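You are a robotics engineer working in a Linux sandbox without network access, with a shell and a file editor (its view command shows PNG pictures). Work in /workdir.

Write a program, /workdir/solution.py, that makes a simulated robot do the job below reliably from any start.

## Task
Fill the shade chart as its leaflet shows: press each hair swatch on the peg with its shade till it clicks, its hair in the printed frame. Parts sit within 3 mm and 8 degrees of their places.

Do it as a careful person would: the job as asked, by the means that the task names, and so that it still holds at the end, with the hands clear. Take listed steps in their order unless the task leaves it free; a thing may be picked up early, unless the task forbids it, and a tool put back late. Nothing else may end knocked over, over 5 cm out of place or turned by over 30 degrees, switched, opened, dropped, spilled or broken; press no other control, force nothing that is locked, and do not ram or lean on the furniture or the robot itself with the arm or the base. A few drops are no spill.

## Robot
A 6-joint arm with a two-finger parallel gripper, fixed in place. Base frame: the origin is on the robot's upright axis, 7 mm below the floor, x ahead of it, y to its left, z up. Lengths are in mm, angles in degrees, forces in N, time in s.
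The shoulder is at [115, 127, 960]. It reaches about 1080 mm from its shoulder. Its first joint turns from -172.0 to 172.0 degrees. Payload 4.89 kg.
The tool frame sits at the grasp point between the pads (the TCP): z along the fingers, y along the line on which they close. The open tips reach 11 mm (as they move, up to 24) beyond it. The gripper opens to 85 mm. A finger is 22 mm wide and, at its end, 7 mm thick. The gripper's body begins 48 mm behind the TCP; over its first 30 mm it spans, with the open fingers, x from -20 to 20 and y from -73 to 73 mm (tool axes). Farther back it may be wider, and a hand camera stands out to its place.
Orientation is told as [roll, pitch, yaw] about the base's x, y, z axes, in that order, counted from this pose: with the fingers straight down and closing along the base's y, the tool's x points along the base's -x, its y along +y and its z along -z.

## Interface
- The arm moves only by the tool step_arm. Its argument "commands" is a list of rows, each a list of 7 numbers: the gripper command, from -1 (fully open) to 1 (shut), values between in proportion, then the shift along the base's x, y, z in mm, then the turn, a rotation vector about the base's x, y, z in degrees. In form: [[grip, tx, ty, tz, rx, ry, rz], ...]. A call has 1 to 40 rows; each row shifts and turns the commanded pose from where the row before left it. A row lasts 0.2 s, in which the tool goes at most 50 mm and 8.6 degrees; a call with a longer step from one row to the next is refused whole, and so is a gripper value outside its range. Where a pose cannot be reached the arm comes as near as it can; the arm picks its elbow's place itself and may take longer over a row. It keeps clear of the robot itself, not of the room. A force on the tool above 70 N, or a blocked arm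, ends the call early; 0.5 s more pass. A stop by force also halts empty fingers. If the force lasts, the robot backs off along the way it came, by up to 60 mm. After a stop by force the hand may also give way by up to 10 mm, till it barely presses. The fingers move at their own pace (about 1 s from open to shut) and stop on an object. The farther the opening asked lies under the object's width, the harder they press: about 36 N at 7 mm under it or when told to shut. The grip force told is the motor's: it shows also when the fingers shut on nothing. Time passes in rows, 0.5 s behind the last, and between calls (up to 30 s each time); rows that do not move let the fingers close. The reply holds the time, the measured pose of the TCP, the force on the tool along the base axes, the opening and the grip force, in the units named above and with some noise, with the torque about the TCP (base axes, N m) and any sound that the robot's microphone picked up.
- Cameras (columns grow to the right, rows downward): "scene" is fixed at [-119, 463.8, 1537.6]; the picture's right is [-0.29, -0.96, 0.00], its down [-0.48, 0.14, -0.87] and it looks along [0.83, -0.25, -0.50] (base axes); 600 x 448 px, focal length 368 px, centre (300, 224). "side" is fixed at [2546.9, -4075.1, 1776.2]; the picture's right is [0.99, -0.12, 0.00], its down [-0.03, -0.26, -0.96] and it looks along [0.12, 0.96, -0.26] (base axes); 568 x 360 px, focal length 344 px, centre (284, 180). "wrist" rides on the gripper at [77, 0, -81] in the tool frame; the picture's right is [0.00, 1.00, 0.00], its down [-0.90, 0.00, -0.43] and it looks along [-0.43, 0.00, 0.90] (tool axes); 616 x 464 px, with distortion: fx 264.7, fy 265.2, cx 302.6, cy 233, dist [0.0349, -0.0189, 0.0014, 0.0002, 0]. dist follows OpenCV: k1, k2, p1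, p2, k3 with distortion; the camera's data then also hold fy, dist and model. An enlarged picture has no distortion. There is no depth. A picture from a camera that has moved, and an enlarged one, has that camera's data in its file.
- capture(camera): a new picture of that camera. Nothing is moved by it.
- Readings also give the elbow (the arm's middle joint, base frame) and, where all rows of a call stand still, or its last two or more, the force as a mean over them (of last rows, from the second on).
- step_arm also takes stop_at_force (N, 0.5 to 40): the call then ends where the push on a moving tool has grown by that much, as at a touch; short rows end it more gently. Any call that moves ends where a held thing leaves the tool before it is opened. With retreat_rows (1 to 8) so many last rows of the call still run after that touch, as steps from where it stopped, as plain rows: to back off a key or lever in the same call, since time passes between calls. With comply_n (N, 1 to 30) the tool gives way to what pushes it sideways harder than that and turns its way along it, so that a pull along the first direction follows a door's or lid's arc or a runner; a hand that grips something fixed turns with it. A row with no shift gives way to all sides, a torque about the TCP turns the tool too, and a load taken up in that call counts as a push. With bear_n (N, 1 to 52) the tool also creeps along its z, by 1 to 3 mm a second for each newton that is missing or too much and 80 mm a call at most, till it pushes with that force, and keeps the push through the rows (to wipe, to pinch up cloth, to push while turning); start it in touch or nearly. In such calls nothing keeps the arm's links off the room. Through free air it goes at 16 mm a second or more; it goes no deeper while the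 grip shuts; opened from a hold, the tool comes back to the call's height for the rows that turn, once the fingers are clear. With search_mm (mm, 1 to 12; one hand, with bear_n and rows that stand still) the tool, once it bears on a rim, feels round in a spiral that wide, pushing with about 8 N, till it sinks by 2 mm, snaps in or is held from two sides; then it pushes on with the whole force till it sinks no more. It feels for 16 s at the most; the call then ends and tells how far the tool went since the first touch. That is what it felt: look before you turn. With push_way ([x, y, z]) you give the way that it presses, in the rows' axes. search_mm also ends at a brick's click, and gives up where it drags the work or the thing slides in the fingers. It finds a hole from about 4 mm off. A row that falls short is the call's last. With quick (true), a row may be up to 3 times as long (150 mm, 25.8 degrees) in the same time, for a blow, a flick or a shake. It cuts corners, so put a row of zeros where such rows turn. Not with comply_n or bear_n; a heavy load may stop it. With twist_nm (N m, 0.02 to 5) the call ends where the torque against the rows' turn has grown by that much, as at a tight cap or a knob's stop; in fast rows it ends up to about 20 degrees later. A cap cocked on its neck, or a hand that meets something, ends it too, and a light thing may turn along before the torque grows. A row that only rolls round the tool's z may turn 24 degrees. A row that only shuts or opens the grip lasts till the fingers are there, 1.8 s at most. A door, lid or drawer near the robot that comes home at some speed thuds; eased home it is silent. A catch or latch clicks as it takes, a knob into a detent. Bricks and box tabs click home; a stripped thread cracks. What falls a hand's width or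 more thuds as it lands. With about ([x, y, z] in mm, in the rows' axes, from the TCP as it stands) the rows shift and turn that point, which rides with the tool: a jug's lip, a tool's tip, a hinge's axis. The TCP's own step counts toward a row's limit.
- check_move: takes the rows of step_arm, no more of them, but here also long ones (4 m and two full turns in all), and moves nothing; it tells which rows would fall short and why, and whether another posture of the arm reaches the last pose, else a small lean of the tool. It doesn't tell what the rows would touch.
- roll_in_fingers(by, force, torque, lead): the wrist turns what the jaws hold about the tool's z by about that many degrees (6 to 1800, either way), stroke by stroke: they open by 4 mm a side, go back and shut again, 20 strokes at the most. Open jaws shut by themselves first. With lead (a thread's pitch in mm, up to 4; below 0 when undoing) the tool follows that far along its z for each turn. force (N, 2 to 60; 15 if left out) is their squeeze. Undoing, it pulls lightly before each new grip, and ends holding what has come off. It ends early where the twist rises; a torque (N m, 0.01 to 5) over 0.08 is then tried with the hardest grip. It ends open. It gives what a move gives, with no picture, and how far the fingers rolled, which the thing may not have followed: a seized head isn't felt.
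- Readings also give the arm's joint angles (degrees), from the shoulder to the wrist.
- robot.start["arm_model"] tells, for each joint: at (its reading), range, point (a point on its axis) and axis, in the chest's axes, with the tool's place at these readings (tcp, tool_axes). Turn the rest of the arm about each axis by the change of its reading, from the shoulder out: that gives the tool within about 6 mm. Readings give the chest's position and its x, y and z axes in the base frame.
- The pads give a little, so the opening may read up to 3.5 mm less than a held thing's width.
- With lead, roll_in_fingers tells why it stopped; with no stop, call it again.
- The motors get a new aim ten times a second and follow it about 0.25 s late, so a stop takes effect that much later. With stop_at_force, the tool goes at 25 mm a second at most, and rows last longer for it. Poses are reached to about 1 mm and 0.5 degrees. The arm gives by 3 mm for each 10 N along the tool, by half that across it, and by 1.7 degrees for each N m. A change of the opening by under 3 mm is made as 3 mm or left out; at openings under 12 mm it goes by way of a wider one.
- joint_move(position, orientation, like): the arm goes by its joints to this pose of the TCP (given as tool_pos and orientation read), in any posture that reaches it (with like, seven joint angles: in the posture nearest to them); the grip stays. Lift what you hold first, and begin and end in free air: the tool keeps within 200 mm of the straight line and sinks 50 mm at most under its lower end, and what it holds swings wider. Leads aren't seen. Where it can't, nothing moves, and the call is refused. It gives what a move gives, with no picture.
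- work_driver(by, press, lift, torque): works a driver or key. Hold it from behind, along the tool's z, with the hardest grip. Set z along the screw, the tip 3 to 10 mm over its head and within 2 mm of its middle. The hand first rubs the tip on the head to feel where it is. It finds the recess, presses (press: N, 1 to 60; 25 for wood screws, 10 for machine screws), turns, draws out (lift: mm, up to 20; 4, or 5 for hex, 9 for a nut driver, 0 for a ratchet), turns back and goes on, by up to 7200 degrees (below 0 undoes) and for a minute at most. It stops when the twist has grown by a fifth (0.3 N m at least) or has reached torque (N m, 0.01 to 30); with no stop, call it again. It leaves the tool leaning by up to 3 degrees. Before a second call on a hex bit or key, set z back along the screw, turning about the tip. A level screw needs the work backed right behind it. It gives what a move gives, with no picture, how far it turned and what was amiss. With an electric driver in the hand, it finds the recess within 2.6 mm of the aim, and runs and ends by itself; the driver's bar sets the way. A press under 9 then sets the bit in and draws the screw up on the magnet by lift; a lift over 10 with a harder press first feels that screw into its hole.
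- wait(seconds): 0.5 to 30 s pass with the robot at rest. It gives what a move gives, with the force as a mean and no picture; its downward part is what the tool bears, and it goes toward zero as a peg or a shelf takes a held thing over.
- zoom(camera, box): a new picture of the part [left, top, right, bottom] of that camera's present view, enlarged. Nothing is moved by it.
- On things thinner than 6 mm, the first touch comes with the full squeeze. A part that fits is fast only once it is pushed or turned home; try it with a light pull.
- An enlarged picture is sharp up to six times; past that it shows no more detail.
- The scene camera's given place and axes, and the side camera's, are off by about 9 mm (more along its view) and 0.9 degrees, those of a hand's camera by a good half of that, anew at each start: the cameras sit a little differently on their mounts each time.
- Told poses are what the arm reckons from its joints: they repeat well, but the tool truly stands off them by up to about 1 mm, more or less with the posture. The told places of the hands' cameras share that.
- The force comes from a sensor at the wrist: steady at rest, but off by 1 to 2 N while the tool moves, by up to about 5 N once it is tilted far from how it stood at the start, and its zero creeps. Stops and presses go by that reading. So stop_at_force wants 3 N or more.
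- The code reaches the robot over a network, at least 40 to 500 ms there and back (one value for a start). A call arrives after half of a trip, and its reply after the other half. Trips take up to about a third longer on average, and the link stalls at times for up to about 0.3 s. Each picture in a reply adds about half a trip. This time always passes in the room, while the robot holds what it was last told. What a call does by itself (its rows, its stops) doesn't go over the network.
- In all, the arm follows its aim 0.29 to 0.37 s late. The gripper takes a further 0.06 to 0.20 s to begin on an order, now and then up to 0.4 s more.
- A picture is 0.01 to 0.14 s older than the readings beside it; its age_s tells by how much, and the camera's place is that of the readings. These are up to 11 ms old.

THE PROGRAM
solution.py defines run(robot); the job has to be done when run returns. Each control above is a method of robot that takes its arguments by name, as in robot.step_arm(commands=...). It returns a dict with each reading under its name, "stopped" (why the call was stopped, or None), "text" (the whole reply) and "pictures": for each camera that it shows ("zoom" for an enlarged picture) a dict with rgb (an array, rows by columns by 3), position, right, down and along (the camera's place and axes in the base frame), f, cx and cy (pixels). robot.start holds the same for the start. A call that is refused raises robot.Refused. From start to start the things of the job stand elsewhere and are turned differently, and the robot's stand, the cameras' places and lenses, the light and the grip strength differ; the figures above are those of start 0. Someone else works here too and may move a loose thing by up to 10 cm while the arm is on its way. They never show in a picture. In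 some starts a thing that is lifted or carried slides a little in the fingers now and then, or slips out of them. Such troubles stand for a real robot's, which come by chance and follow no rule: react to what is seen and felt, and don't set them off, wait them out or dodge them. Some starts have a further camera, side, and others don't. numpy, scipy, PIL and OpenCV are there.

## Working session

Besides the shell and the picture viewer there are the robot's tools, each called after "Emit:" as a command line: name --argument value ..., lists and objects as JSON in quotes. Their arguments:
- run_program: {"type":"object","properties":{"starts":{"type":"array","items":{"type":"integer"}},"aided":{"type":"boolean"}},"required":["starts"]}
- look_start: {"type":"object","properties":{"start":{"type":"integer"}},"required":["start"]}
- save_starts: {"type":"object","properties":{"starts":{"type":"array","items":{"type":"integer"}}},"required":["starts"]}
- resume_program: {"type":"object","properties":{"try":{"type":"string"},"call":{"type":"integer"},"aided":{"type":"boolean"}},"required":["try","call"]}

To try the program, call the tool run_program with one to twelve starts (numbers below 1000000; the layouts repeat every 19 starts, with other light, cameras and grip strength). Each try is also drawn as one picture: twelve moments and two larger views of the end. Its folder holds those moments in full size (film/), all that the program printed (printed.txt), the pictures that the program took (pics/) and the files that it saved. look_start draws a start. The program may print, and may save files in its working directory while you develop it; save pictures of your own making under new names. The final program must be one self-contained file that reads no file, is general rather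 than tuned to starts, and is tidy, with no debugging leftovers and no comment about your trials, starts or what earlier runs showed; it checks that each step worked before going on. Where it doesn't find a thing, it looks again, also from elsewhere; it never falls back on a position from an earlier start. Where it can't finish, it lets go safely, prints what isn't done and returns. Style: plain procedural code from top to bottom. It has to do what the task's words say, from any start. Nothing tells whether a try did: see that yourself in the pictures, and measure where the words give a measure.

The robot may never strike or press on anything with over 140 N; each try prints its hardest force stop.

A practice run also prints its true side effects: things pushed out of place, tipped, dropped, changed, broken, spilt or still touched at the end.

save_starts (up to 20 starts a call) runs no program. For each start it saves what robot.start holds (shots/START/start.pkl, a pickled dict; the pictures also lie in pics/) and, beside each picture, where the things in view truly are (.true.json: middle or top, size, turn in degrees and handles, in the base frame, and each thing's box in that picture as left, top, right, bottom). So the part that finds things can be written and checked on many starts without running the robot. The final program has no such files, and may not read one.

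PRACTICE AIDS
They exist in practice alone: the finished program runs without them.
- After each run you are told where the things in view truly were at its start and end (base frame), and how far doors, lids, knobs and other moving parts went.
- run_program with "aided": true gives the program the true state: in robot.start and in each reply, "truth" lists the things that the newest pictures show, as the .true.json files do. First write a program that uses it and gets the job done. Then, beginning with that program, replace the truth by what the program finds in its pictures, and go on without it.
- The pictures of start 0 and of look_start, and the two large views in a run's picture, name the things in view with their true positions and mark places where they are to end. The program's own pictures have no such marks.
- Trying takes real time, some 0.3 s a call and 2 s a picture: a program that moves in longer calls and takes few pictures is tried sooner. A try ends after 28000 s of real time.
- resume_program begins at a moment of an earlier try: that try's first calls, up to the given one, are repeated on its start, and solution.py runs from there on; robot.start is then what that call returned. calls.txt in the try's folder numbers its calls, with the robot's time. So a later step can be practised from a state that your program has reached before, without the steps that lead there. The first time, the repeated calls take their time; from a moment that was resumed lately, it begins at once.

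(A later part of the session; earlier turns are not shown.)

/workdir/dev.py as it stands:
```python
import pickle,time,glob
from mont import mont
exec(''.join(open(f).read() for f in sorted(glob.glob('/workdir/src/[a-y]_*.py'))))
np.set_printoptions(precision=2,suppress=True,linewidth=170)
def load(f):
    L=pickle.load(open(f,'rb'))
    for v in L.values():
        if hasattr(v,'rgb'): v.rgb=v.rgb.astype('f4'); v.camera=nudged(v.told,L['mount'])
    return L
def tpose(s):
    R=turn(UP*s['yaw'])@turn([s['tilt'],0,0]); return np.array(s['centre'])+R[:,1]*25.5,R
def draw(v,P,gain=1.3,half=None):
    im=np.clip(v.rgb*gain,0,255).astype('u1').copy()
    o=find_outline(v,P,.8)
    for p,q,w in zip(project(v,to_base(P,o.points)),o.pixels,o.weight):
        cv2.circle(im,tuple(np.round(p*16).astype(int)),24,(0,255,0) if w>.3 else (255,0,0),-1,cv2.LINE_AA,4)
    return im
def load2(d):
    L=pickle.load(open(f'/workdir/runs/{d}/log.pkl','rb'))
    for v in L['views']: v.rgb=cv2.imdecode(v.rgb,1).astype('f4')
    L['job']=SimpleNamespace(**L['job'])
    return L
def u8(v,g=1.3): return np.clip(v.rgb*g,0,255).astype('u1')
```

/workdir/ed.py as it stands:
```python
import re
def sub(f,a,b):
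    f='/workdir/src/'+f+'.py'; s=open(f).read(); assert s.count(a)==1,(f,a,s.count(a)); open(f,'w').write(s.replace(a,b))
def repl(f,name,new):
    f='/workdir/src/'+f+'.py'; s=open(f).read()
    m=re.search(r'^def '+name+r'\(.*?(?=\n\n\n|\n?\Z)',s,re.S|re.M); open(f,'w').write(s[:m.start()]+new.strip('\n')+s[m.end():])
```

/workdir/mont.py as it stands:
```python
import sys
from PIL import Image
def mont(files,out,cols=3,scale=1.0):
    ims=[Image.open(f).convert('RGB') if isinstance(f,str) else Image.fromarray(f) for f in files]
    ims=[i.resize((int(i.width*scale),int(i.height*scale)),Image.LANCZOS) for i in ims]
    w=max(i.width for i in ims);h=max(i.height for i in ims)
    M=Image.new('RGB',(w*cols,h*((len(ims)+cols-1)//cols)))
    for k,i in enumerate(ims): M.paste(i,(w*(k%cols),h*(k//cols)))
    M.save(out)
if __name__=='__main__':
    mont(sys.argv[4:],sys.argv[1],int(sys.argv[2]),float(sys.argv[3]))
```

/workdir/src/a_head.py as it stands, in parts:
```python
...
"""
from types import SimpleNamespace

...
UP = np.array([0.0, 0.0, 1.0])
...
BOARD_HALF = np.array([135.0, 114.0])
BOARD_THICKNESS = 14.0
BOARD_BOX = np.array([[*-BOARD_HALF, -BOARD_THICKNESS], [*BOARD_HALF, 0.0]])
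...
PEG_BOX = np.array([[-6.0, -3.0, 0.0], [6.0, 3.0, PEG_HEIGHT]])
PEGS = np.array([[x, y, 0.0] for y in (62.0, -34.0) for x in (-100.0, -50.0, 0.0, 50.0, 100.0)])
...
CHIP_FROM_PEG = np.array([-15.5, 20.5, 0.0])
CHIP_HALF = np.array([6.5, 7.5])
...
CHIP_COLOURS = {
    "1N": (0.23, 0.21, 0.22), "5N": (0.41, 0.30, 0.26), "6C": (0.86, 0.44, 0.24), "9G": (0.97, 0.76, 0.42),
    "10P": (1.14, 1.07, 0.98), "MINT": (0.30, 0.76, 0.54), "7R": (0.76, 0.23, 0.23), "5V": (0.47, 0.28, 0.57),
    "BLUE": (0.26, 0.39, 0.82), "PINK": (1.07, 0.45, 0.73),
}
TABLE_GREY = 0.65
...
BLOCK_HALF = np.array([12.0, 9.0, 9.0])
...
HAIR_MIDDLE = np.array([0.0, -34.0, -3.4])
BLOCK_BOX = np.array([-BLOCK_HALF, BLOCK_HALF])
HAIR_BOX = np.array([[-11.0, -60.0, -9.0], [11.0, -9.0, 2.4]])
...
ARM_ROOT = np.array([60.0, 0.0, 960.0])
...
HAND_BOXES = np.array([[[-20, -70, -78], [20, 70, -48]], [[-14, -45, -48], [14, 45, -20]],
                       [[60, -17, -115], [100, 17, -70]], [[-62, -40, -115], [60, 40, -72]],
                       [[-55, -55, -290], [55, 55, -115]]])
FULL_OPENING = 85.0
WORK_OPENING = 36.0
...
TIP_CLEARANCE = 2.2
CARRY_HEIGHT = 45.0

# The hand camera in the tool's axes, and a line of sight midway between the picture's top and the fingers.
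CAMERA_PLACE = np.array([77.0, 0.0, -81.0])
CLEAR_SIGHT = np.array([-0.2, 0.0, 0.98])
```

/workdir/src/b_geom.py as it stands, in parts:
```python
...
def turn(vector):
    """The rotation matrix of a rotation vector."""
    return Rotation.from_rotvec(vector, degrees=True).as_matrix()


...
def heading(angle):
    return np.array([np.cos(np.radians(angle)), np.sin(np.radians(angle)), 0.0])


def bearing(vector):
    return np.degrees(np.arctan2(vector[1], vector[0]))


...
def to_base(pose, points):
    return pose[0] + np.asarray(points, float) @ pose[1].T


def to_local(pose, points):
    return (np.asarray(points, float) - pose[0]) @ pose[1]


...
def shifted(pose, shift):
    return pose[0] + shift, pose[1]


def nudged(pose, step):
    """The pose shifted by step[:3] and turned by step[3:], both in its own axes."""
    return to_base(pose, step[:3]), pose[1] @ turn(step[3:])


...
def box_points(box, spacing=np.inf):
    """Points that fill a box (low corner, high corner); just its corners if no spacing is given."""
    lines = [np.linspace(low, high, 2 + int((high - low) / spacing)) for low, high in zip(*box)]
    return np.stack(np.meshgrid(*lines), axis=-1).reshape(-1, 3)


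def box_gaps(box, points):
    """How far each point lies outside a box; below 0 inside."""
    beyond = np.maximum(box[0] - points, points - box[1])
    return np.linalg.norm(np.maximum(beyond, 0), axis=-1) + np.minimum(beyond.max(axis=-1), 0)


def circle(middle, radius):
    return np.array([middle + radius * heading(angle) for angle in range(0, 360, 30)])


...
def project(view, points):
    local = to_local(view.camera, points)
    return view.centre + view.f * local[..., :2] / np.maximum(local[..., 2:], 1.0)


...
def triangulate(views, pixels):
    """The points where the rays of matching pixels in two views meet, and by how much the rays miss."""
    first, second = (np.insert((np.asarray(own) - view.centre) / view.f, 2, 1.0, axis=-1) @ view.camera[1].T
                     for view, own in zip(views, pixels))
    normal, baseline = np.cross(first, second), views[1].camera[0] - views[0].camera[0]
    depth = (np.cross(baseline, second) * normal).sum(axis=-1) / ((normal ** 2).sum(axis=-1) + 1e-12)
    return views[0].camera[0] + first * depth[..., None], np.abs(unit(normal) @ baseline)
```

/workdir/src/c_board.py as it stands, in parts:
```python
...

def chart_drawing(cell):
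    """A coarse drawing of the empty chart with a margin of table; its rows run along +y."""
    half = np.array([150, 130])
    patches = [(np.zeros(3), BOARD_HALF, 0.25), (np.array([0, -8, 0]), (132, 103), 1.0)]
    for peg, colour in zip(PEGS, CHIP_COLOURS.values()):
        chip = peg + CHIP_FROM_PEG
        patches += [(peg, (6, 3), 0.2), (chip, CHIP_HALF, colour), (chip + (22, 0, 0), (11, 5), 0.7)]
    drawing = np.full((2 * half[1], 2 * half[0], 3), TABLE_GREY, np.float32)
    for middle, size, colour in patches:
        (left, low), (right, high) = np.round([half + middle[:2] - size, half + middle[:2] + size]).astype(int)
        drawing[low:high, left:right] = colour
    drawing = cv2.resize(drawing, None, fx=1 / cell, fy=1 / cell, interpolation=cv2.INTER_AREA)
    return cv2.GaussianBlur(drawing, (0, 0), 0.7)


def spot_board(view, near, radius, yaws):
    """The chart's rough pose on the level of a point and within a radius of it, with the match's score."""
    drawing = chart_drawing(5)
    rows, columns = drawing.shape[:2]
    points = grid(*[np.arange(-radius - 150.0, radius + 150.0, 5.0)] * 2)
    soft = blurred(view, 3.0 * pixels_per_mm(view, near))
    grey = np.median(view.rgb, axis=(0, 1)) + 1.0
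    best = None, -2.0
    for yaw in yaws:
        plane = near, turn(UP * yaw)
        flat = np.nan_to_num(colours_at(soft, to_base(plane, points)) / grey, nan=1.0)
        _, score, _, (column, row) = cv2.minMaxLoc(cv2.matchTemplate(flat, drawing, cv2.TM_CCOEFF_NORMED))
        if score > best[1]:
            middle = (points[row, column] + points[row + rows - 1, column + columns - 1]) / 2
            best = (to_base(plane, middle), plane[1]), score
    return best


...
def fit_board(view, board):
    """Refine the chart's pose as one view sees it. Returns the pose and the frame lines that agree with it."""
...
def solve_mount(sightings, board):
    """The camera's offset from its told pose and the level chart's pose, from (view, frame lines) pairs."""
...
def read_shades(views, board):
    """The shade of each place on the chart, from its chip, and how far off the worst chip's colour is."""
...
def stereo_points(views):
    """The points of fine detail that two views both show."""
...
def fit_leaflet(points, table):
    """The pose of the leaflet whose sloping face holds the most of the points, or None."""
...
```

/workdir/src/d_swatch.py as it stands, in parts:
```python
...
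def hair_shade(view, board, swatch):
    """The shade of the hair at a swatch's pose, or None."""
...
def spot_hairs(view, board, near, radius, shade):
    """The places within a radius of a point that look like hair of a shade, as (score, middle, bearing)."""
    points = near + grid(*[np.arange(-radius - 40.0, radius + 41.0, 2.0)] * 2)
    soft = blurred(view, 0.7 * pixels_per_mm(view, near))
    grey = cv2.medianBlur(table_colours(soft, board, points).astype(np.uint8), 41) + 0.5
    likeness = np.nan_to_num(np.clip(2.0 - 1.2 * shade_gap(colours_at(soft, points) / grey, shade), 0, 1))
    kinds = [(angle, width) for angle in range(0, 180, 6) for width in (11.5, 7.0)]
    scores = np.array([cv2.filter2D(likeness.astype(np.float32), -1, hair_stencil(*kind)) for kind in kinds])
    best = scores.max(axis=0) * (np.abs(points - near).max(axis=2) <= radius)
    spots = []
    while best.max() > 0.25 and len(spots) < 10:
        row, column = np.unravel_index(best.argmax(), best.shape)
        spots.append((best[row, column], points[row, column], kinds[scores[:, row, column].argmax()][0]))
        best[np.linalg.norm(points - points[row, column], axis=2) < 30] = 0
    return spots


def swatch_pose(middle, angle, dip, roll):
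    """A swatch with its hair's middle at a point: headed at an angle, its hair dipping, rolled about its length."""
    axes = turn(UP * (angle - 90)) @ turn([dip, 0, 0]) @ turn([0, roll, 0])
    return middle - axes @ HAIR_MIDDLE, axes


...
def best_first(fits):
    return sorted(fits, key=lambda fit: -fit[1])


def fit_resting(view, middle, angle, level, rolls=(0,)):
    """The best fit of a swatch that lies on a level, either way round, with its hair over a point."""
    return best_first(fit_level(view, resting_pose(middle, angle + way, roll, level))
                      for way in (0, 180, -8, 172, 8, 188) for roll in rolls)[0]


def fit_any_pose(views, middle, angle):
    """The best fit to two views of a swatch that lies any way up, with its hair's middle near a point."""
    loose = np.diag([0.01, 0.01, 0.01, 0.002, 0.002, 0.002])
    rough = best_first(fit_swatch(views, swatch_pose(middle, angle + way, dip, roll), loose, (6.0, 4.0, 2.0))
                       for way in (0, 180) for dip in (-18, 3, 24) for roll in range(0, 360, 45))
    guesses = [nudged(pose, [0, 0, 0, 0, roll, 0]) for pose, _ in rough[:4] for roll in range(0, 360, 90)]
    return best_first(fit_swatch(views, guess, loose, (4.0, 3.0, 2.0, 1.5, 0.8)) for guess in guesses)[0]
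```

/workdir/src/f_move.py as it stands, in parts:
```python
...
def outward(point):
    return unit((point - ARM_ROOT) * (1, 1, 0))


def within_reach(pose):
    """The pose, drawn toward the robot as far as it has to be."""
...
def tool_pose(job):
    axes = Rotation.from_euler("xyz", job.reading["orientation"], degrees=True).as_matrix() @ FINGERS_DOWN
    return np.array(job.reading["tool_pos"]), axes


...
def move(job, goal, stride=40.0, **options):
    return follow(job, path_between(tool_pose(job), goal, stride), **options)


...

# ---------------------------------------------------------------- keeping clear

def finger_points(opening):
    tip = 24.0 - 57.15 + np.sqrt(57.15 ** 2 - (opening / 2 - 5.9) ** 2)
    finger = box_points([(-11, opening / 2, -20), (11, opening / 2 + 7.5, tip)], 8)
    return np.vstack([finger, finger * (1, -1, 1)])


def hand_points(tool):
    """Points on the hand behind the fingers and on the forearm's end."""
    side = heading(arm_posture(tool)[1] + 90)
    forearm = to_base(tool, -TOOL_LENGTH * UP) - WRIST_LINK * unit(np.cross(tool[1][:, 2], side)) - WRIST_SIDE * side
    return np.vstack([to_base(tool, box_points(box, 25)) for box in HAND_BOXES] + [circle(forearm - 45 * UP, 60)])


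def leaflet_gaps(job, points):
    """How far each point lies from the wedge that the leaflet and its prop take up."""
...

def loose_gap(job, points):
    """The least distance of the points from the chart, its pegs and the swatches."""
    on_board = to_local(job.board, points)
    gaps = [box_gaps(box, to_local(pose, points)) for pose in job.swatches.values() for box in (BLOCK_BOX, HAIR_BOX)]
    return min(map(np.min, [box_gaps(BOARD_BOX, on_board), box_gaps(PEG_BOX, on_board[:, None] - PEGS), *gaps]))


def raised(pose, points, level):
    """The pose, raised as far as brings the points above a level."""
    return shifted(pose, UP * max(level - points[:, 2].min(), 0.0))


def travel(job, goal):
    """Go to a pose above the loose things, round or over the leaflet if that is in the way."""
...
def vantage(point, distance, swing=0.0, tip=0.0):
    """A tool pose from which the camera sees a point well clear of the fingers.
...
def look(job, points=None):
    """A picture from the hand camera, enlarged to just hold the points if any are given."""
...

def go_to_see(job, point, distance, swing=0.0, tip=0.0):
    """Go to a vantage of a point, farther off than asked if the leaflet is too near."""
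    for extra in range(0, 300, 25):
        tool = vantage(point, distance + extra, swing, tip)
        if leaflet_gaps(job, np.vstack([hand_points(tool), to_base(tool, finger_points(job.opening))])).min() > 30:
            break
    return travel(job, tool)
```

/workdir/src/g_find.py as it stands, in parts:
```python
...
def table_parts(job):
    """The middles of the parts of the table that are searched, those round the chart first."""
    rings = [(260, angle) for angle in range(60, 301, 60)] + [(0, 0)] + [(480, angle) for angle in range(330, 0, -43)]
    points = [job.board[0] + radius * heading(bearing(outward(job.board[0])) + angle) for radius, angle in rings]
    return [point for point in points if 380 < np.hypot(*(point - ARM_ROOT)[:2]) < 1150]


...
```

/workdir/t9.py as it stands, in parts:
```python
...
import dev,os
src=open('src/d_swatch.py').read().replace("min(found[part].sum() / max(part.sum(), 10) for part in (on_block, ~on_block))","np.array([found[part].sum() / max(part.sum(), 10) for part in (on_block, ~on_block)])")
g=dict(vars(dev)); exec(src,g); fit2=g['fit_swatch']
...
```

```bash
cd /workdir && cat > t12.py <<'EOF'
from dev import *
import os,collections,sys
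T=collections.defaultdict(list);F=collections.defaultdict(list);nv=0
for d in sorted(glob.glob('runs/01[34]*')):
    L=load2(os.path.basename(d)); V=L['views']; J=L['job']; E=L['ev']; out=[]
    sv=[v for v in V if v.where and v.where[0]=='survey']
    J.board=sv[0].board
    # true shades from accepted close looks
    known={r:a[0] for name,st,n,a,r in E if name=='hair_shade' and st[0]=='survey' and r and min([np.linalg.norm(t['centre']-to_base(a[0],[0,-25.5,0])) for t in V[n].truth if t['name']=='hair swatch'],default=99)<4}
    parts=table_parts(J); wide=[v for v in sv if v.f<700]
    for v,p in zip(wide,parts):
        near=np.append(p[:2],J.table+10); nv+=1
        for s in CHIP_COLOURS:
            sp=spot_hairs(v,J.board,near,220,s)
            for sc,m,a in sp:
                ok=leaflet_gaps(J,np.linspace(m,v.camera[0],80)).min()>=0 and hair_shade(v,J.board,swatch_pose(m,a,0,0))==s
                true=s in known and np.linalg.norm(to_base(known[s],HAIR_MIDDLE)-m)<15
                if true: T[s].append(sc*(1 if ok else -1))
                elif ok: F[s].append(sc)
print(nv)
for s in CHIP_COLOURS: print(s,len(T[s]),np.sort(T[s])[:5],'false',[(np.array(F[s])>t).sum().item() for t in (.3,.4,.5,.6,.7)])
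EOF
time python3 t12.py
```

```text
87
1N 22 [0.49 0.72 0.78 0.79 0.8 ] false [721, 651, 549, 390, 203]
5N 34 [0.68 0.71 0.86 0.87 0.88] false [25, 1, 0, 0, 0]
6C 22 [-0.38  0.42  0.85  0.87  0.91] false [29, 2, 1, 1, 1]
9G 35 [0.79 0.9  0.9  0.92 0.93] false [88, 87, 80, 56, 30]
10P 29 [0.69 0.81 0.82 0.82 0.84] false [687, 675, 630, 408, 115]
MINT 32 [0.77 0.86 0.86 0.86 0.87] false [30, 0, 0, 0, 0]
7R 35 [0.63 0.71 0.76 0.8  0.85] false [34, 0, 0, 0, 0]
5V 30 [0.75 0.82 0.85 0.88 0.89] false [32, 4, 3, 1, 0]
BLUE 29 [0.46 0.56 0.84 0.85 0.86] false [30, 0, 0, 0, 0]
PINK 34 [0.56 0.92 0.94 0.94 0.95] false [31, 0, 0, 0, 0]
real	4m24.265s
user	4m21.564s
sys	0m2.601s
```

```bash
cd /workdir && grep -h "\* call" runs/01[34]*/out.txt | grep -oE "\['.*\]$|\[\".*\]$" | sed -E 's/[0-9.]+/N/g' | sort | uniq -c | sort -rn | cut -c1-260 | head -30; grep -n "it sank" runs/01[34]*/out.txt | grep -v "heard" | cut -c1-330
```

```text
     59 ['the tool went since the first touch: [N, -N, -N]', 'heard: snap', 'stopped in row N: it sank and bears again, or is held from two sides; the commanded pose is now the measured one']
     59 ['the tool went since the first touch: [-N, -N, -N]', 'heard: snap', 'stopped in row N: it sank and bears again, or is held from two sides; the commanded pose is now the measured one']
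     21 ["stopped in row N: the force on the tool changed by as much as was asked; the commanded pose now lies on the row's line, as far along as the tool got"]
     18 ['the tool went since the first touch: [-N, N, -N]', 'heard: snap', 'stopped in row N: it sank and bears again, or is held from two sides; the commanded pose is now the measured one']
     11 ['the tool went since the first touch: [N, N, -N]', 'heard: snap', 'stopped in row N: it sank and bears again, or is held from two sides; the commanded pose is now the measured one']
      8 ['stopped in row N: the held thing left the tool; the commanded pose is now the measured one']
      4 ["out of reach, approached as far as the arm can: row N (row N: the arm would meet the robot's body; short by N mm and N degrees)"]
      2 ['the tool went since the first touch: [N, N, N]', 'stopped in row N: it sank and bears again, or is held from two sides; the commanded pose is now the measured one']
      2 ['the tool went since the first touch: [-N, -N, -N]']
      1 ['the tool went since the first touch: [N, -N, -N]']
      1 ['the tool went since the first touch: [N, -N, -N]', 'stopped in row N: it sank and bears again, or is held from two sides; the commanded pose is now the measured one']
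runs/014_start2/out.txt:739:    * call 802 1675.6 [427.0, 742.1, 771.4] [0.0, 15.5, 92.7] [0.8, -1.4, 3.7] 23.9 33.4 ['the tool went since the first touch: [0.7, 1.3, 0.0]', 'stopped in row 10: it sank and bears again, or is held from two sides; the commanded pose is now the measured one']
runs/014_start2/out.txt:787:    * call 867 1799.5 [285.1, 632.4, 778.9] [0.4, 1.5, 93.5] [1.8, -0.7, 0.3] 23.9 33.4 ['the tool went since the first touch: [0.7, -0.4, -0.5]', 'stopped in row 10: it sank and bears again, or is held from two sides; the commanded pose is now the measured one']
runs/014_start8/out.txt:674:    * call 678 1248.7 [439.5, 580.9, 778.2] [-0.1, 13.2, 84.6] [0.3, 0.2, -0.1] 24.0 34.6 ['the tool went since the first touch: [0.3, 0.4, 0.0]', 'stopped in row 10: it sank and bears again, or is held from two sides; the commanded pose is now the measured one']
```

```bash
cd /workdir && python3 story.py 014 | grep -oE "G\([^)]*\) PICKFAIL[0-9]+" | head -40;  python3 story.py 014 | grep -oE "G\([^)]*\) (rest|NOREST)" | sort | uniq -c | sort -rn | head -40
```

```text
G( D c0) PICKFAIL53
G(ri10 c41) PICKFAIL104
G(ri10 c41) PICKFAIL115
G(ri10 c42) PICKFAIL126
G(pi-9 ro20 al10 c118) PICKFAIL298
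G(pi-15 ro20 al10 c123) PICKFAIL302
G(ro-5 c52) PICKFAIL105
G(pi30 ro15 al-10 c129) PICKFAIL108
G(pi48 ro-10 ri14 al-10 c153) PICKFAIL81
G(sp8 ri10 c93) PICKFAIL95
G(ro10 ri10 c68) PICKFAIL99
     10 G( c26) rest
      7 G( c25) rest
      3 G(ri10 c41) rest
      1 G(ro5 ri8 c60) rest
      1 G(ro5 ri8 al-10 c100) rest
      1 G(ro5 ri14 c69) rest
      1 G(ro5 ri14 c64) rest
      1 G(ro5 ri14 c58) rest
      1 G(ro20 ri8 c93) rest
      1 G(ro10 ri8 c70) rest
      1 G(ro-5 ri8 c59) rest
      1 G(ro-5 c53) rest
      1 G(ri8 c49) rest
      1 G(ri8 al10 c52) rest
      1 G(ri10 c42) rest
      1 G(ri10 al-10 c51) rest
      1 G(pi30 c63) rest
      1 G(pi-42 ro5 ri8 al10 c120) rest
      1 G(pi-3 ro-15 ri8 c77) rest
      1 G(al-10 c43) rest
```

```bash
cd /workdir && cat > t13.py <<'EOF'
from dev import *
import os
E=[]
for d in sorted(glob.glob('runs/01[34]*')):
    L=load2(os.path.basename(d)); V=L['views']; J=L['job']
    b=[e for e in L['ev'] if e[0]=='solve_mount'][0][4][1]
    fv=[v for v in V if v.where==('find_board',)]
    p=to_base(fv[0].tool,CAMERA_PLACE+520*CLEAR_SIGHT)+14*UP
    r=spot_board(fv[0],p,450,range(0,360,5))
    print(d,len(fv),'view az',round(bearing(outward(p))),'board az',round(bearing(outward(b[0]))),'r',round(np.hypot(*(b[0]-ARM_ROOT)[:2])),round(b[0][2]),round(r[1],2),r[0][0]-b[0])
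    if len(fv)>2: mont([u8(v) for v in fv[:6]],'pics/fb.png',3,.6)
    for name,st,n,a,r in L['ev']:
        if name=='track_board':
            l=fit_board(V[n],V[n].board)[1]; E.append((len(l[0]),np.linalg.eigvalsh(l[2].T@l[2])[0]))
print(np.percentile(E,[0,1,5,50],axis=0))
EOF
python3 t13.py; python3 - <<'EOF'
import pickle,glob,json,numpy as np
for d in sorted(glob.glob('/workdir/shots/*'),key=lambda s:int(s.split('/')[-1])):
    s=pickle.load(open(d+'/start.pkl','rb')); print(d.split('/')[-1],np.round(s['tool_pos']),s['orientation'],end='; ')
EOF
```

```text
runs/013_start1 2 view az 90 board az 64 r 867 758 0.79 [13.97  5.96 -4.52]
runs/013_start10 6 view az 74 board az 30 r 724 748 0.7 [-573.96  478.1     5.59]
runs/013_start11 2 view az 63 board az 75 r 700 764 0.9 [ 0.98  2.43 -9.67]
runs/013_start12 2 view az 95 board az 67 r 834 755 0.86 [ 5.79 15.11 -1.24]
runs/013_start13 4 view az 25 board az 69 r 626 750 0.66 [ 403.97 -620.45    4.04]
runs/013_start17 2 view az 59 board az 34 r 782 754 0.9 [-1.15  0.14 -0.67]
runs/013_start18 2 view az 63 board az 34 r 657 763 0.83 [14.43  4.57 -8.34]
runs/013_start3 2 view az 72 board az 75 r 705 754 0.9 [ 1.37  4.54 -0.54]
runs/013_start4 2 view az 81 board az 75 r 795 754 0.91 [-0.18 -0.1  -0.65]
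runs/013_start6 2 view az 108 board az 73 r 802 748 0.74 [-6.77  7.02  4.98]
runs/013_start8 2 view az 57 board az 66 r 685 752 0.89 [0.47 4.59 1.47]
runs/013_start9 6 view az 117 board az 72 r 774 755 0.72 [-736.29 -128.75   -2.4 ]
runs/014_start2 2 view az 47 board az 68 r 726 745 0.91 [ 0.49 -3.37  9.19]
runs/014_start5 2 view az -4 board az 32 r 678 754 0.74 [ 9.02 -0.12 -0.67]
runs/014_start7 2 view az 61 board az 28 r 638 761 0.77 [ 6.8  -2.03 -8.1 ]
runs/014_start8 2 view az 57 board az 66 r 685 753 0.89 [0.43 4.63 1.37]
[[21.    6.91]
 [24.52  7.78]
 [26.   10.49]
 [47.   18.91]]
0 [581. -78. 990.] [0.0, 0.0, 0.0]; 1 [ 59. 542. 992.] [0.0, 0.0, 0.0]; 2 [ 421.  388. 1016.] [-0.1, 0.0, 0.0]; 3 [ 221.  510. 1047.] [0.0, -0.2, -0.1]; 4 [ 137.  501. 1051.] [0.0, 0.0, 0.0]; 5 [ 612.  -44. 1070.] [0.0, 0.1, 0.1]; 6 [ -98.  497. 1062.] [0.0, 0.0, 0.0]; 7 [ 261.  361. 1015.] [0.0, 0.0, 0.1]; 8 [365. 469. 999.] [0.0, 0.0, 0.0]; 9 [-213.  545. 1041.] [0.0, 0.0, 0.0]; 10 [ 211.  514. 1052.] [0.0, 0.0, 0.0]; 11 [244. 368. 996.] [0.0, 0.0, 0.0]; 12 [ 17. 501. 979.] [0.0, 0.0, -0.1]; 13 [ 527.  222. 1043.] [0.0, 0.0, 0.0]; 14 [534. 144. 986.] [0.0, 0.0, 0.0]; 15 [473. 388. 985.] [0.1, 0.1, 0.0]; 16 [-199.  449.  997.] [0.0, 0.0, -0.1]; 17 [ 338.  464. 1049.] [0.1, 0.2, 0.0]; 18 [ 317.  514. 1040.] [-0.1, -0.1, 0.1]; 19 [ 401.  286. 1082.] [0.0, 0.0, 0.0]; 
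```

```bash
cd /workdir && python3 - <<'EOF'
from ed import *
repl('c_board','chart_drawing','''
def chart_drawing(cell, seated):
    """A coarse drawing of the chart, its seated swatches and a margin of table; the rows run along +y."""
    half = np.array([150, 130])
    patches = [(np.zeros(3), BOARD_HALF, 0.25), (np.array([0, -8, 0]), (132, 103), 1.0)]
    for peg, (shade, colour) in zip(PEGS, CHIP_COLOURS.items()):
        chip = peg + CHIP_FROM_PEG
        patches += [(peg, (6, 3), 0.2), (chip, CHIP_HALF, colour), (chip + (22, 0, 0), (11, 5), 0.7)]
        if shade in seated:
            patches.append((peg + HAIR_MIDDLE, (9, 25), colour))
    drawing = np.full((2 * half[1], 2 * half[0], 3), TABLE_GREY, np.float32)
    for middle, size, colour in patches:
        (left, low), (right, high) = np.round([half + middle[:2] - size, half + middle[:2] + size]).astype(int)
        drawing[low:high, left:right] = colour
    drawing = cv2.resize(drawing, None, fx=1 / cell, fy=1 / cell, interpolation=cv2.INTER_AREA)
    return cv2.GaussianBlur(drawing, (0, 0), 0.7)
''')
sub('c_board','def spot_board(view, near, radius, yaws):','def spot_board(view, near, radius, yaws, seated=()):')
sub('c_board','chart_drawing(5)','chart_drawing(5, seated)')

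repl('f_move','finger_points','''
@cache
def finger_points(opening):
    tip = 24.0 - FINGER_LINK + np.sqrt(FINGER_LINK ** 2 - (opening / 2 - 5.9) ** 2)
    finger = box_points([(-11, opening / 2, -20), (11, opening / 2 + 7.5, tip)], 5)
    return np.vstack([finger, finger * (1, -1, 1)])


@cache
def gripper_points():
    return np.vstack([box_points(box, 25) for box in HAND_BOXES])
''')
sub('f_move','np.vstack([to_base(tool, box_points(box, 25)) for box in HAND_BOXES] + [circle(forearm - 45 * UP, 60)])','np.vstack([to_base(tool, gripper_points()), circle(forearm - 45 * UP, 60)])')
sub('a_head','from types import','from functools import cache\nfrom types import')
sub('a_head','FULL_OPENING = 85.0','FINGER_LINK = 57.15\nFULL_OPENING = 85.0')
repl('f_move','loose_gap','''
def swatch_gap(swatch, points):
    local = to_local(swatch, points)
    return min(box_gaps(BLOCK_BOX, local).min(), box_gaps(HAIR_BOX, local).min())


def loose_gap(job, points):
    """The least distance of the points from the chart, its pegs and the swatches; ample ones count as 30 mm."""
    points = points[points[:, 2] < job.table + 80]
    if not len(points):
        return 30.0
    on_board = to_local(job.board, points)
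    swatches = [*job.loose.values(), *(seat_pose(job, shade) for shade in job.seated)]
    near = [swatch for swatch in swatches if np.abs(points - swatch[0]).max(axis=1).min() < 90]
    return min(30.0, box_gaps(BOARD_BOX, on_board).min(), box_gaps(PEG_BOX, on_board[:, None] - PEGS).min(),
               *(swatch_gap(swatch, points) for swatch in near))
''')
sub('f_move','''# ---------------------------------------------------------------- keeping clear

''','''# ---------------------------------------------------------------- keeping clear

def seat_pose(job, shade):
    return nudged(job.board, [*(PEGS[job.shades.index(shade)] + UP * BLOCK_HALF[2]), 0, 0, 0])


def level_under(job, point):
    on_board = (np.abs(to_local(job.board, point)[:2]) < BOARD_HALF).all()
    return job.table + BOARD_THICKNESS * on_board


''')
repl('f_move','go_to_see','''
def go_to_see(job, point, distance, swing=0.0, tip=0.0):
    """Go to a vantage of a point; farther off where the hand would be near the leaflet, or low far from the chart."""
    for extra in range(0, 300, 25):
        tool = vantage(point, distance + extra, swing, tip)
        hand = np.vstack([hand_points(tool), to_base(tool, finger_points(job.opening))])
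        afield = np.linalg.norm((hand - job.board[0])[:, :2], axis=1) > WORK_RADIUS
        if leaflet_gaps(job, hand).min() > 30 and (hand[afield, 2] > job.table + 300).all():
            break
    return travel(job, tool)
''')
sub('a_head','CARRY_HEIGHT = 45.0\n','CARRY_HEIGHT = 45.0\nWORK_RADIUS = 430.0\n')
EOF
cat > src/g_find.py <<'EOF'


# ---------------------------------------------------------------- finding things

def find_board(job):
    """Look round from high up until the chart shows. Returns whether it did."""
    tool = tool_pose(job)
    move(job, within_reach(raised(tool, tool[0][None], job.table + 380)))
    for radius, level in ((720, 0), (560, 0), (900, 0), (720, -70), (720, 70)):
        for angle in (50, 10, 90, -30):
            point = np.append((ARM_ROOT + radius * heading(angle))[:2], job.table + level + BOARD_THICKNESS)
            move(job, vantage(point, 510))
            board, score = spot_board(look(job), point, 400, range(0, 360, 5))
            if score > 0.55:
                move(job, vantage(board[0], 480))
                view = look(job, circle(board[0], 260))
                board, score = spot_board(view, board[0], 100, range(0, 360, 3))
                board, lines = fit_board(view, board)
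                if score > 0.65 and len(lines[0]) > 60:
                    job.board, job.table = board, board[0][2] - BOARD_THICKNESS
                    return True
    return False


def calibrate(job):
    """View the chart from all sides, for the camera's true mount, the chart's pose and its shades."""
    sightings = []
    for distance, swing, tip in ((260, -80, -15), (240, -60, 20), (260, 0, 0), (240, 60, 20), (260, 80, -15)):
        move(job, vantage(job.board[0], distance, swing, tip))
        view = look(job, to_base(job.board, box_points(BOARD_BOX)))
        board, _ = spot_board(view, job.board[0], 30, [bearing(job.board[1][:, 0])])
        _, lines = fit_board(view, board)
        if len(lines[0]) > 60:
            sightings.append((view, lines))
    if len(sightings) < 4:
        return False
    mount, board, misfit = solve_mount(sightings, job.board)
    shades, colour_gap = read_shades([view for view, _ in sightings], board)
    if misfit > 0.4 or colour_gap > 0.3:
        return False
    job.mount, job.board, job.table, job.shades = mount, board, board[0][2] - BOARD_THICKNESS, shades
    return True


def track_board(job, view, guess):
    """Update the chart's pose from a view of some of its frames. Returns whether they showed near the guess."""
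    board, (marks, _, normals) = fit_board(view, guess)
    if len(marks) < 14 or np.linalg.eigvalsh(normals.T @ normals)[0] < 3:
        return False
    job.board = np.append(board[0][:2], job.board[0][2]), turn(UP * bearing(board[1][:, 0]))
    return True


def locate_board(job):
    """Find the chart anew round its last place. Returns whether it was there."""
    for swing in (0, 40, -40):
        go_to_see(job, job.board[0], 450, swing)
        view = look(job, circle(job.board[0], 300))
        guess, score = spot_board(view, job.board[0], 150, range(0, 360, 2), job.seated)
        if score > 0.6 and track_board(job, look(job, to_base(guess, box_points(BOARD_BOX))), guess):
            return True
    return False


def find_leaflet(job):
    """Find the leaflet that stands behind the chart, so that the hand can keep clear of it."""
    for swing in (0, 25, -25, 60, -60):
        ahead = heading(bearing(outward(job.board[0])) + swing)
        left = np.cross(UP, ahead)
        middle = job.board[0] + 200 * ahead + 110 * UP
        views = []
        for side in (60, -60):
            move(job, within_reach(shifted(vantage(middle, 430, swing, 20), side * left)))
            views.append(look(job, [middle + 330 * left, middle - 330 * left]))
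        job.leaflet = fit_leaflet(stereo_points(views), job.table)
        if job.leaflet:
            return


def table_parts(job):
    """The middles of the parts of the table that are searched, those round the chart first."""
    rings = [(260, angle) for angle in range(60, 301, 60)] + [(0, 0)] + [(480, angle) for angle in range(330, 0, -43)]
    points = [job.board[0] + radius * heading(bearing(outward(job.board[0])) + angle) for radius, angle in rings]
    return [point for point in points if 380 < np.hypot(*(point - ARM_ROOT)[:2]) < 1150]


def likely_hairs(job, view, shade, near, radius, rolls):
    """Up to two (middle, bearing) pairs near a point where a view seems to show hair of a shade, likeliest first."""
    hairs = []
    for likeness, middle, angle in spot_hairs(view, job.board, np.append(near[:2], job.table + 10), radius, shade):
        printed = leaflet_gaps(job, np.linspace(middle, view.camera[0], 80)).min() < -10
        if not printed and hair_shade(view, job.board, swatch_pose(middle, angle, 0, 0)) == shade:
            _, score = fit_resting(view, middle, angle, level_under(job, middle), rolls)
            hairs.append(((middle, angle), likeness + score))
    return [hair for hair, merit in best_first(hairs)[:2] if merit > 1.1]


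def note_swatches(job, shades, near, radius):
    """Note the swatches of these shades that lie face up on the table within a radius of a point."""
    wide = look(job, circle(near, radius + 20))
    for shade in shades:
        for middle, angle in likely_hairs(job, wide, shade, near, radius, (0,)):
            close = look(job, circle(middle, 55))
            swatch, score = fit_resting(close, middle, angle, job.table)
            on_table = level_under(job, swatch[0]) == job.table
            if score > 0.8 and on_table and hair_shade(close, job.board, swatch) == shade:
                job.loose[shade] = swatch
                break


def survey(job):
    """Look over the table part by part until all swatches are known."""
    for point in table_parts(job):
        missing = [shade for shade in job.shades if shade not in job.loose]
        if missing:
            go_to_see(job, point, 480)
            note_swatches(job, missing, point, 220)


def inspect(job, shade, middle, swing):
    """The pose of the swatch whose hair seems to be at a point, from a close look from two sides; or None."""
    views, pixels, headings = [], [], []
    for side in (-50, 50):
        go_to_see(job, middle, 230, swing + side, 15)
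        views.append(look(job, circle(middle, 65)))
        spots = spot_hairs(views[-1], job.board, middle, 24, shade)
        if not spots:
            return None
        _, spot, angle = spots[0]
        pixels.append(project(views[-1], spot))
        headings.append(heading(2 * angle))
    middle = triangulate(views, pixels)[0]
    if not -15 < middle[2] - job.table < 60:
        return None
    swatch, score = fit_any_pose(views, middle, bearing(sum(headings)) / 2)
    plausible = score > 0.74 and 6 < swatch[0][2] - job.table < 60
    return swatch if plausible and shade in [hair_shade(view, job.board, swatch) for view in views] else None


def search_for(job, shade):
    """The pose of a swatch that may lie any way up, or None. Looks where it was last seen, then all over the table."""
    looks = [(job.last_seen[shade], 330, 150, swing) for swing in (0, 40, -40) if shade in job.last_seen]
    for point, distance, radius, swing in looks + [(point, 480, 220, 20) for point in table_parts(job)]:
        point = np.append(point[:2], job.table)
        go_to_see(job, point, distance, swing)
        view = look(job, circle(point, radius + 20))
        for middle, _ in likely_hairs(job, view, shade, point, radius, (0, 90, -90)):
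            swatch = inspect(job, shade, np.append(middle[:2], level_under(job, middle) + 10), swing)
            if swatch:
                return swatch
    return None
EOF
python3 - <<'EOF'
from ed import *
sub('d_swatch','best.max() > 0.25 and len(spots) < 10','best.max() > 0.4 and len(spots) < 8')
EOF
python3 --version; sed -n 1,12p runs/013_start6/calls.txt | cut -c1-200; grep -B3 -A3 "left the tool" runs/013_start{6,18}/out.txt | cut -c1-260
```

```text
Python 3.13.15
1 1.2 s step_arm
2 5.2 s step_arm
3 5.4 s zoom
4 9.1 s step_arm
5 9.3 s zoom
6 13.0 s step_arm
7 13.2 s zoom
8 15.4 s step_arm
9 15.6 s zoom
10 18.5 s step_arm
11 18.8 s zoom
12 21.7 s step_arm
runs/013_start6/out.txt-    fit_swatch ['view57'] <[428.6 551.  743.6] y-21.7 up[-0.    0.03  1.  ]> [0.01, 0.01, 30, 30, 30, 0.003] -> (<[428.9 551.2 743.7] y-21.6 up[-0.    0.03  1.  ]>, 1.00) [0.0s]
runs/013_start6/out.txt-    hair_shade view57 <[428.9 551.2 743.7] y-21.6 up[-0.    0.03  1.  ]> -> MINT [0.0s]
runs/013_start6/out.txt-  pick_up  MINT -> {'pitch': 0.0, 'roll': 0.0, 'spin': 0.0, 'opening': 36.0, 'direct': 1.0, 'cost': 0.0} [0.1s]
runs/013_start6/out.txt:    * call 146 250.9 [193.4, 720.8, 805.3] [0.0, 1.9, 97.7] [0.3, 0.8, -0.7] 0.0 16.4 ['stopped in row 18: the held thing left the tool; the commanded pose is now the measured one']
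runs/013_start6/out.txt-  press_on  MINT -> False [0.0s]
runs/013_start6/out.txt-    fit_resting view59 [215.4  690.8  742.38] 80 748.38 -> (<[219.6 656.1 757.7] y-83.7 up[0.   0.03 1.  ]>, 0.08) [0.1s]
runs/013_start6/out.txt-  find_swatches  ['MINT'] [193.4 720.8 805.3] 130 -> None [0.1s]
--
runs/013_start18/out.txt-  pick_up  6C -> {'pitch': 0.0, 'roll': 0.0, 'spin': 0.0, 'opening': 36.0, 'direct': 1.0, 'cost': 0.0} [0.1s]
runs/013_start18/out.txt-    fit_swatch ['view36'] <[647.  412.7 802.9] y46.9 up[-0.    0.01  1.  ]> [3, 3, 10, 1, 30, 30] -> (<[646.8 412.9 802.9] y46.9 up[-0.    0.01  1.  ]>, 0.24) [0.0s]
runs/013_start18/out.txt-    track_board  view37 -> True [0.0s]
runs/013_start18/out.txt:    * call 81 99.2 [647.4, 412.9, 820.3] [0.1, 1.6, 46.9] [0.4, -0.2, 0.0] 0.0 18.8 ['stopped in row 1: the held thing left the tool; the commanded pose is now the measured one']
runs/013_start18/out.txt-    * call 82 116.9 [649.1, 410.8, 813.0] [0.2, 1.5, 46.9] [-0.1, 1.2, 7.9] 0.0 29.3 ['the tool went since the first touch: [1.5, -3.3, -0.5]']
runs/013_start18/out.txt-  press_on  6C -> False [0.1s]
runs/013_start18/out.txt-    fit_resting view38 [637.1  374.8  756.83] 100 762.83 -> (<[636.1 410.1 772.1] y94.3 up[-0.    0.03  1.  ]>, 0.57) [0.1s]
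```

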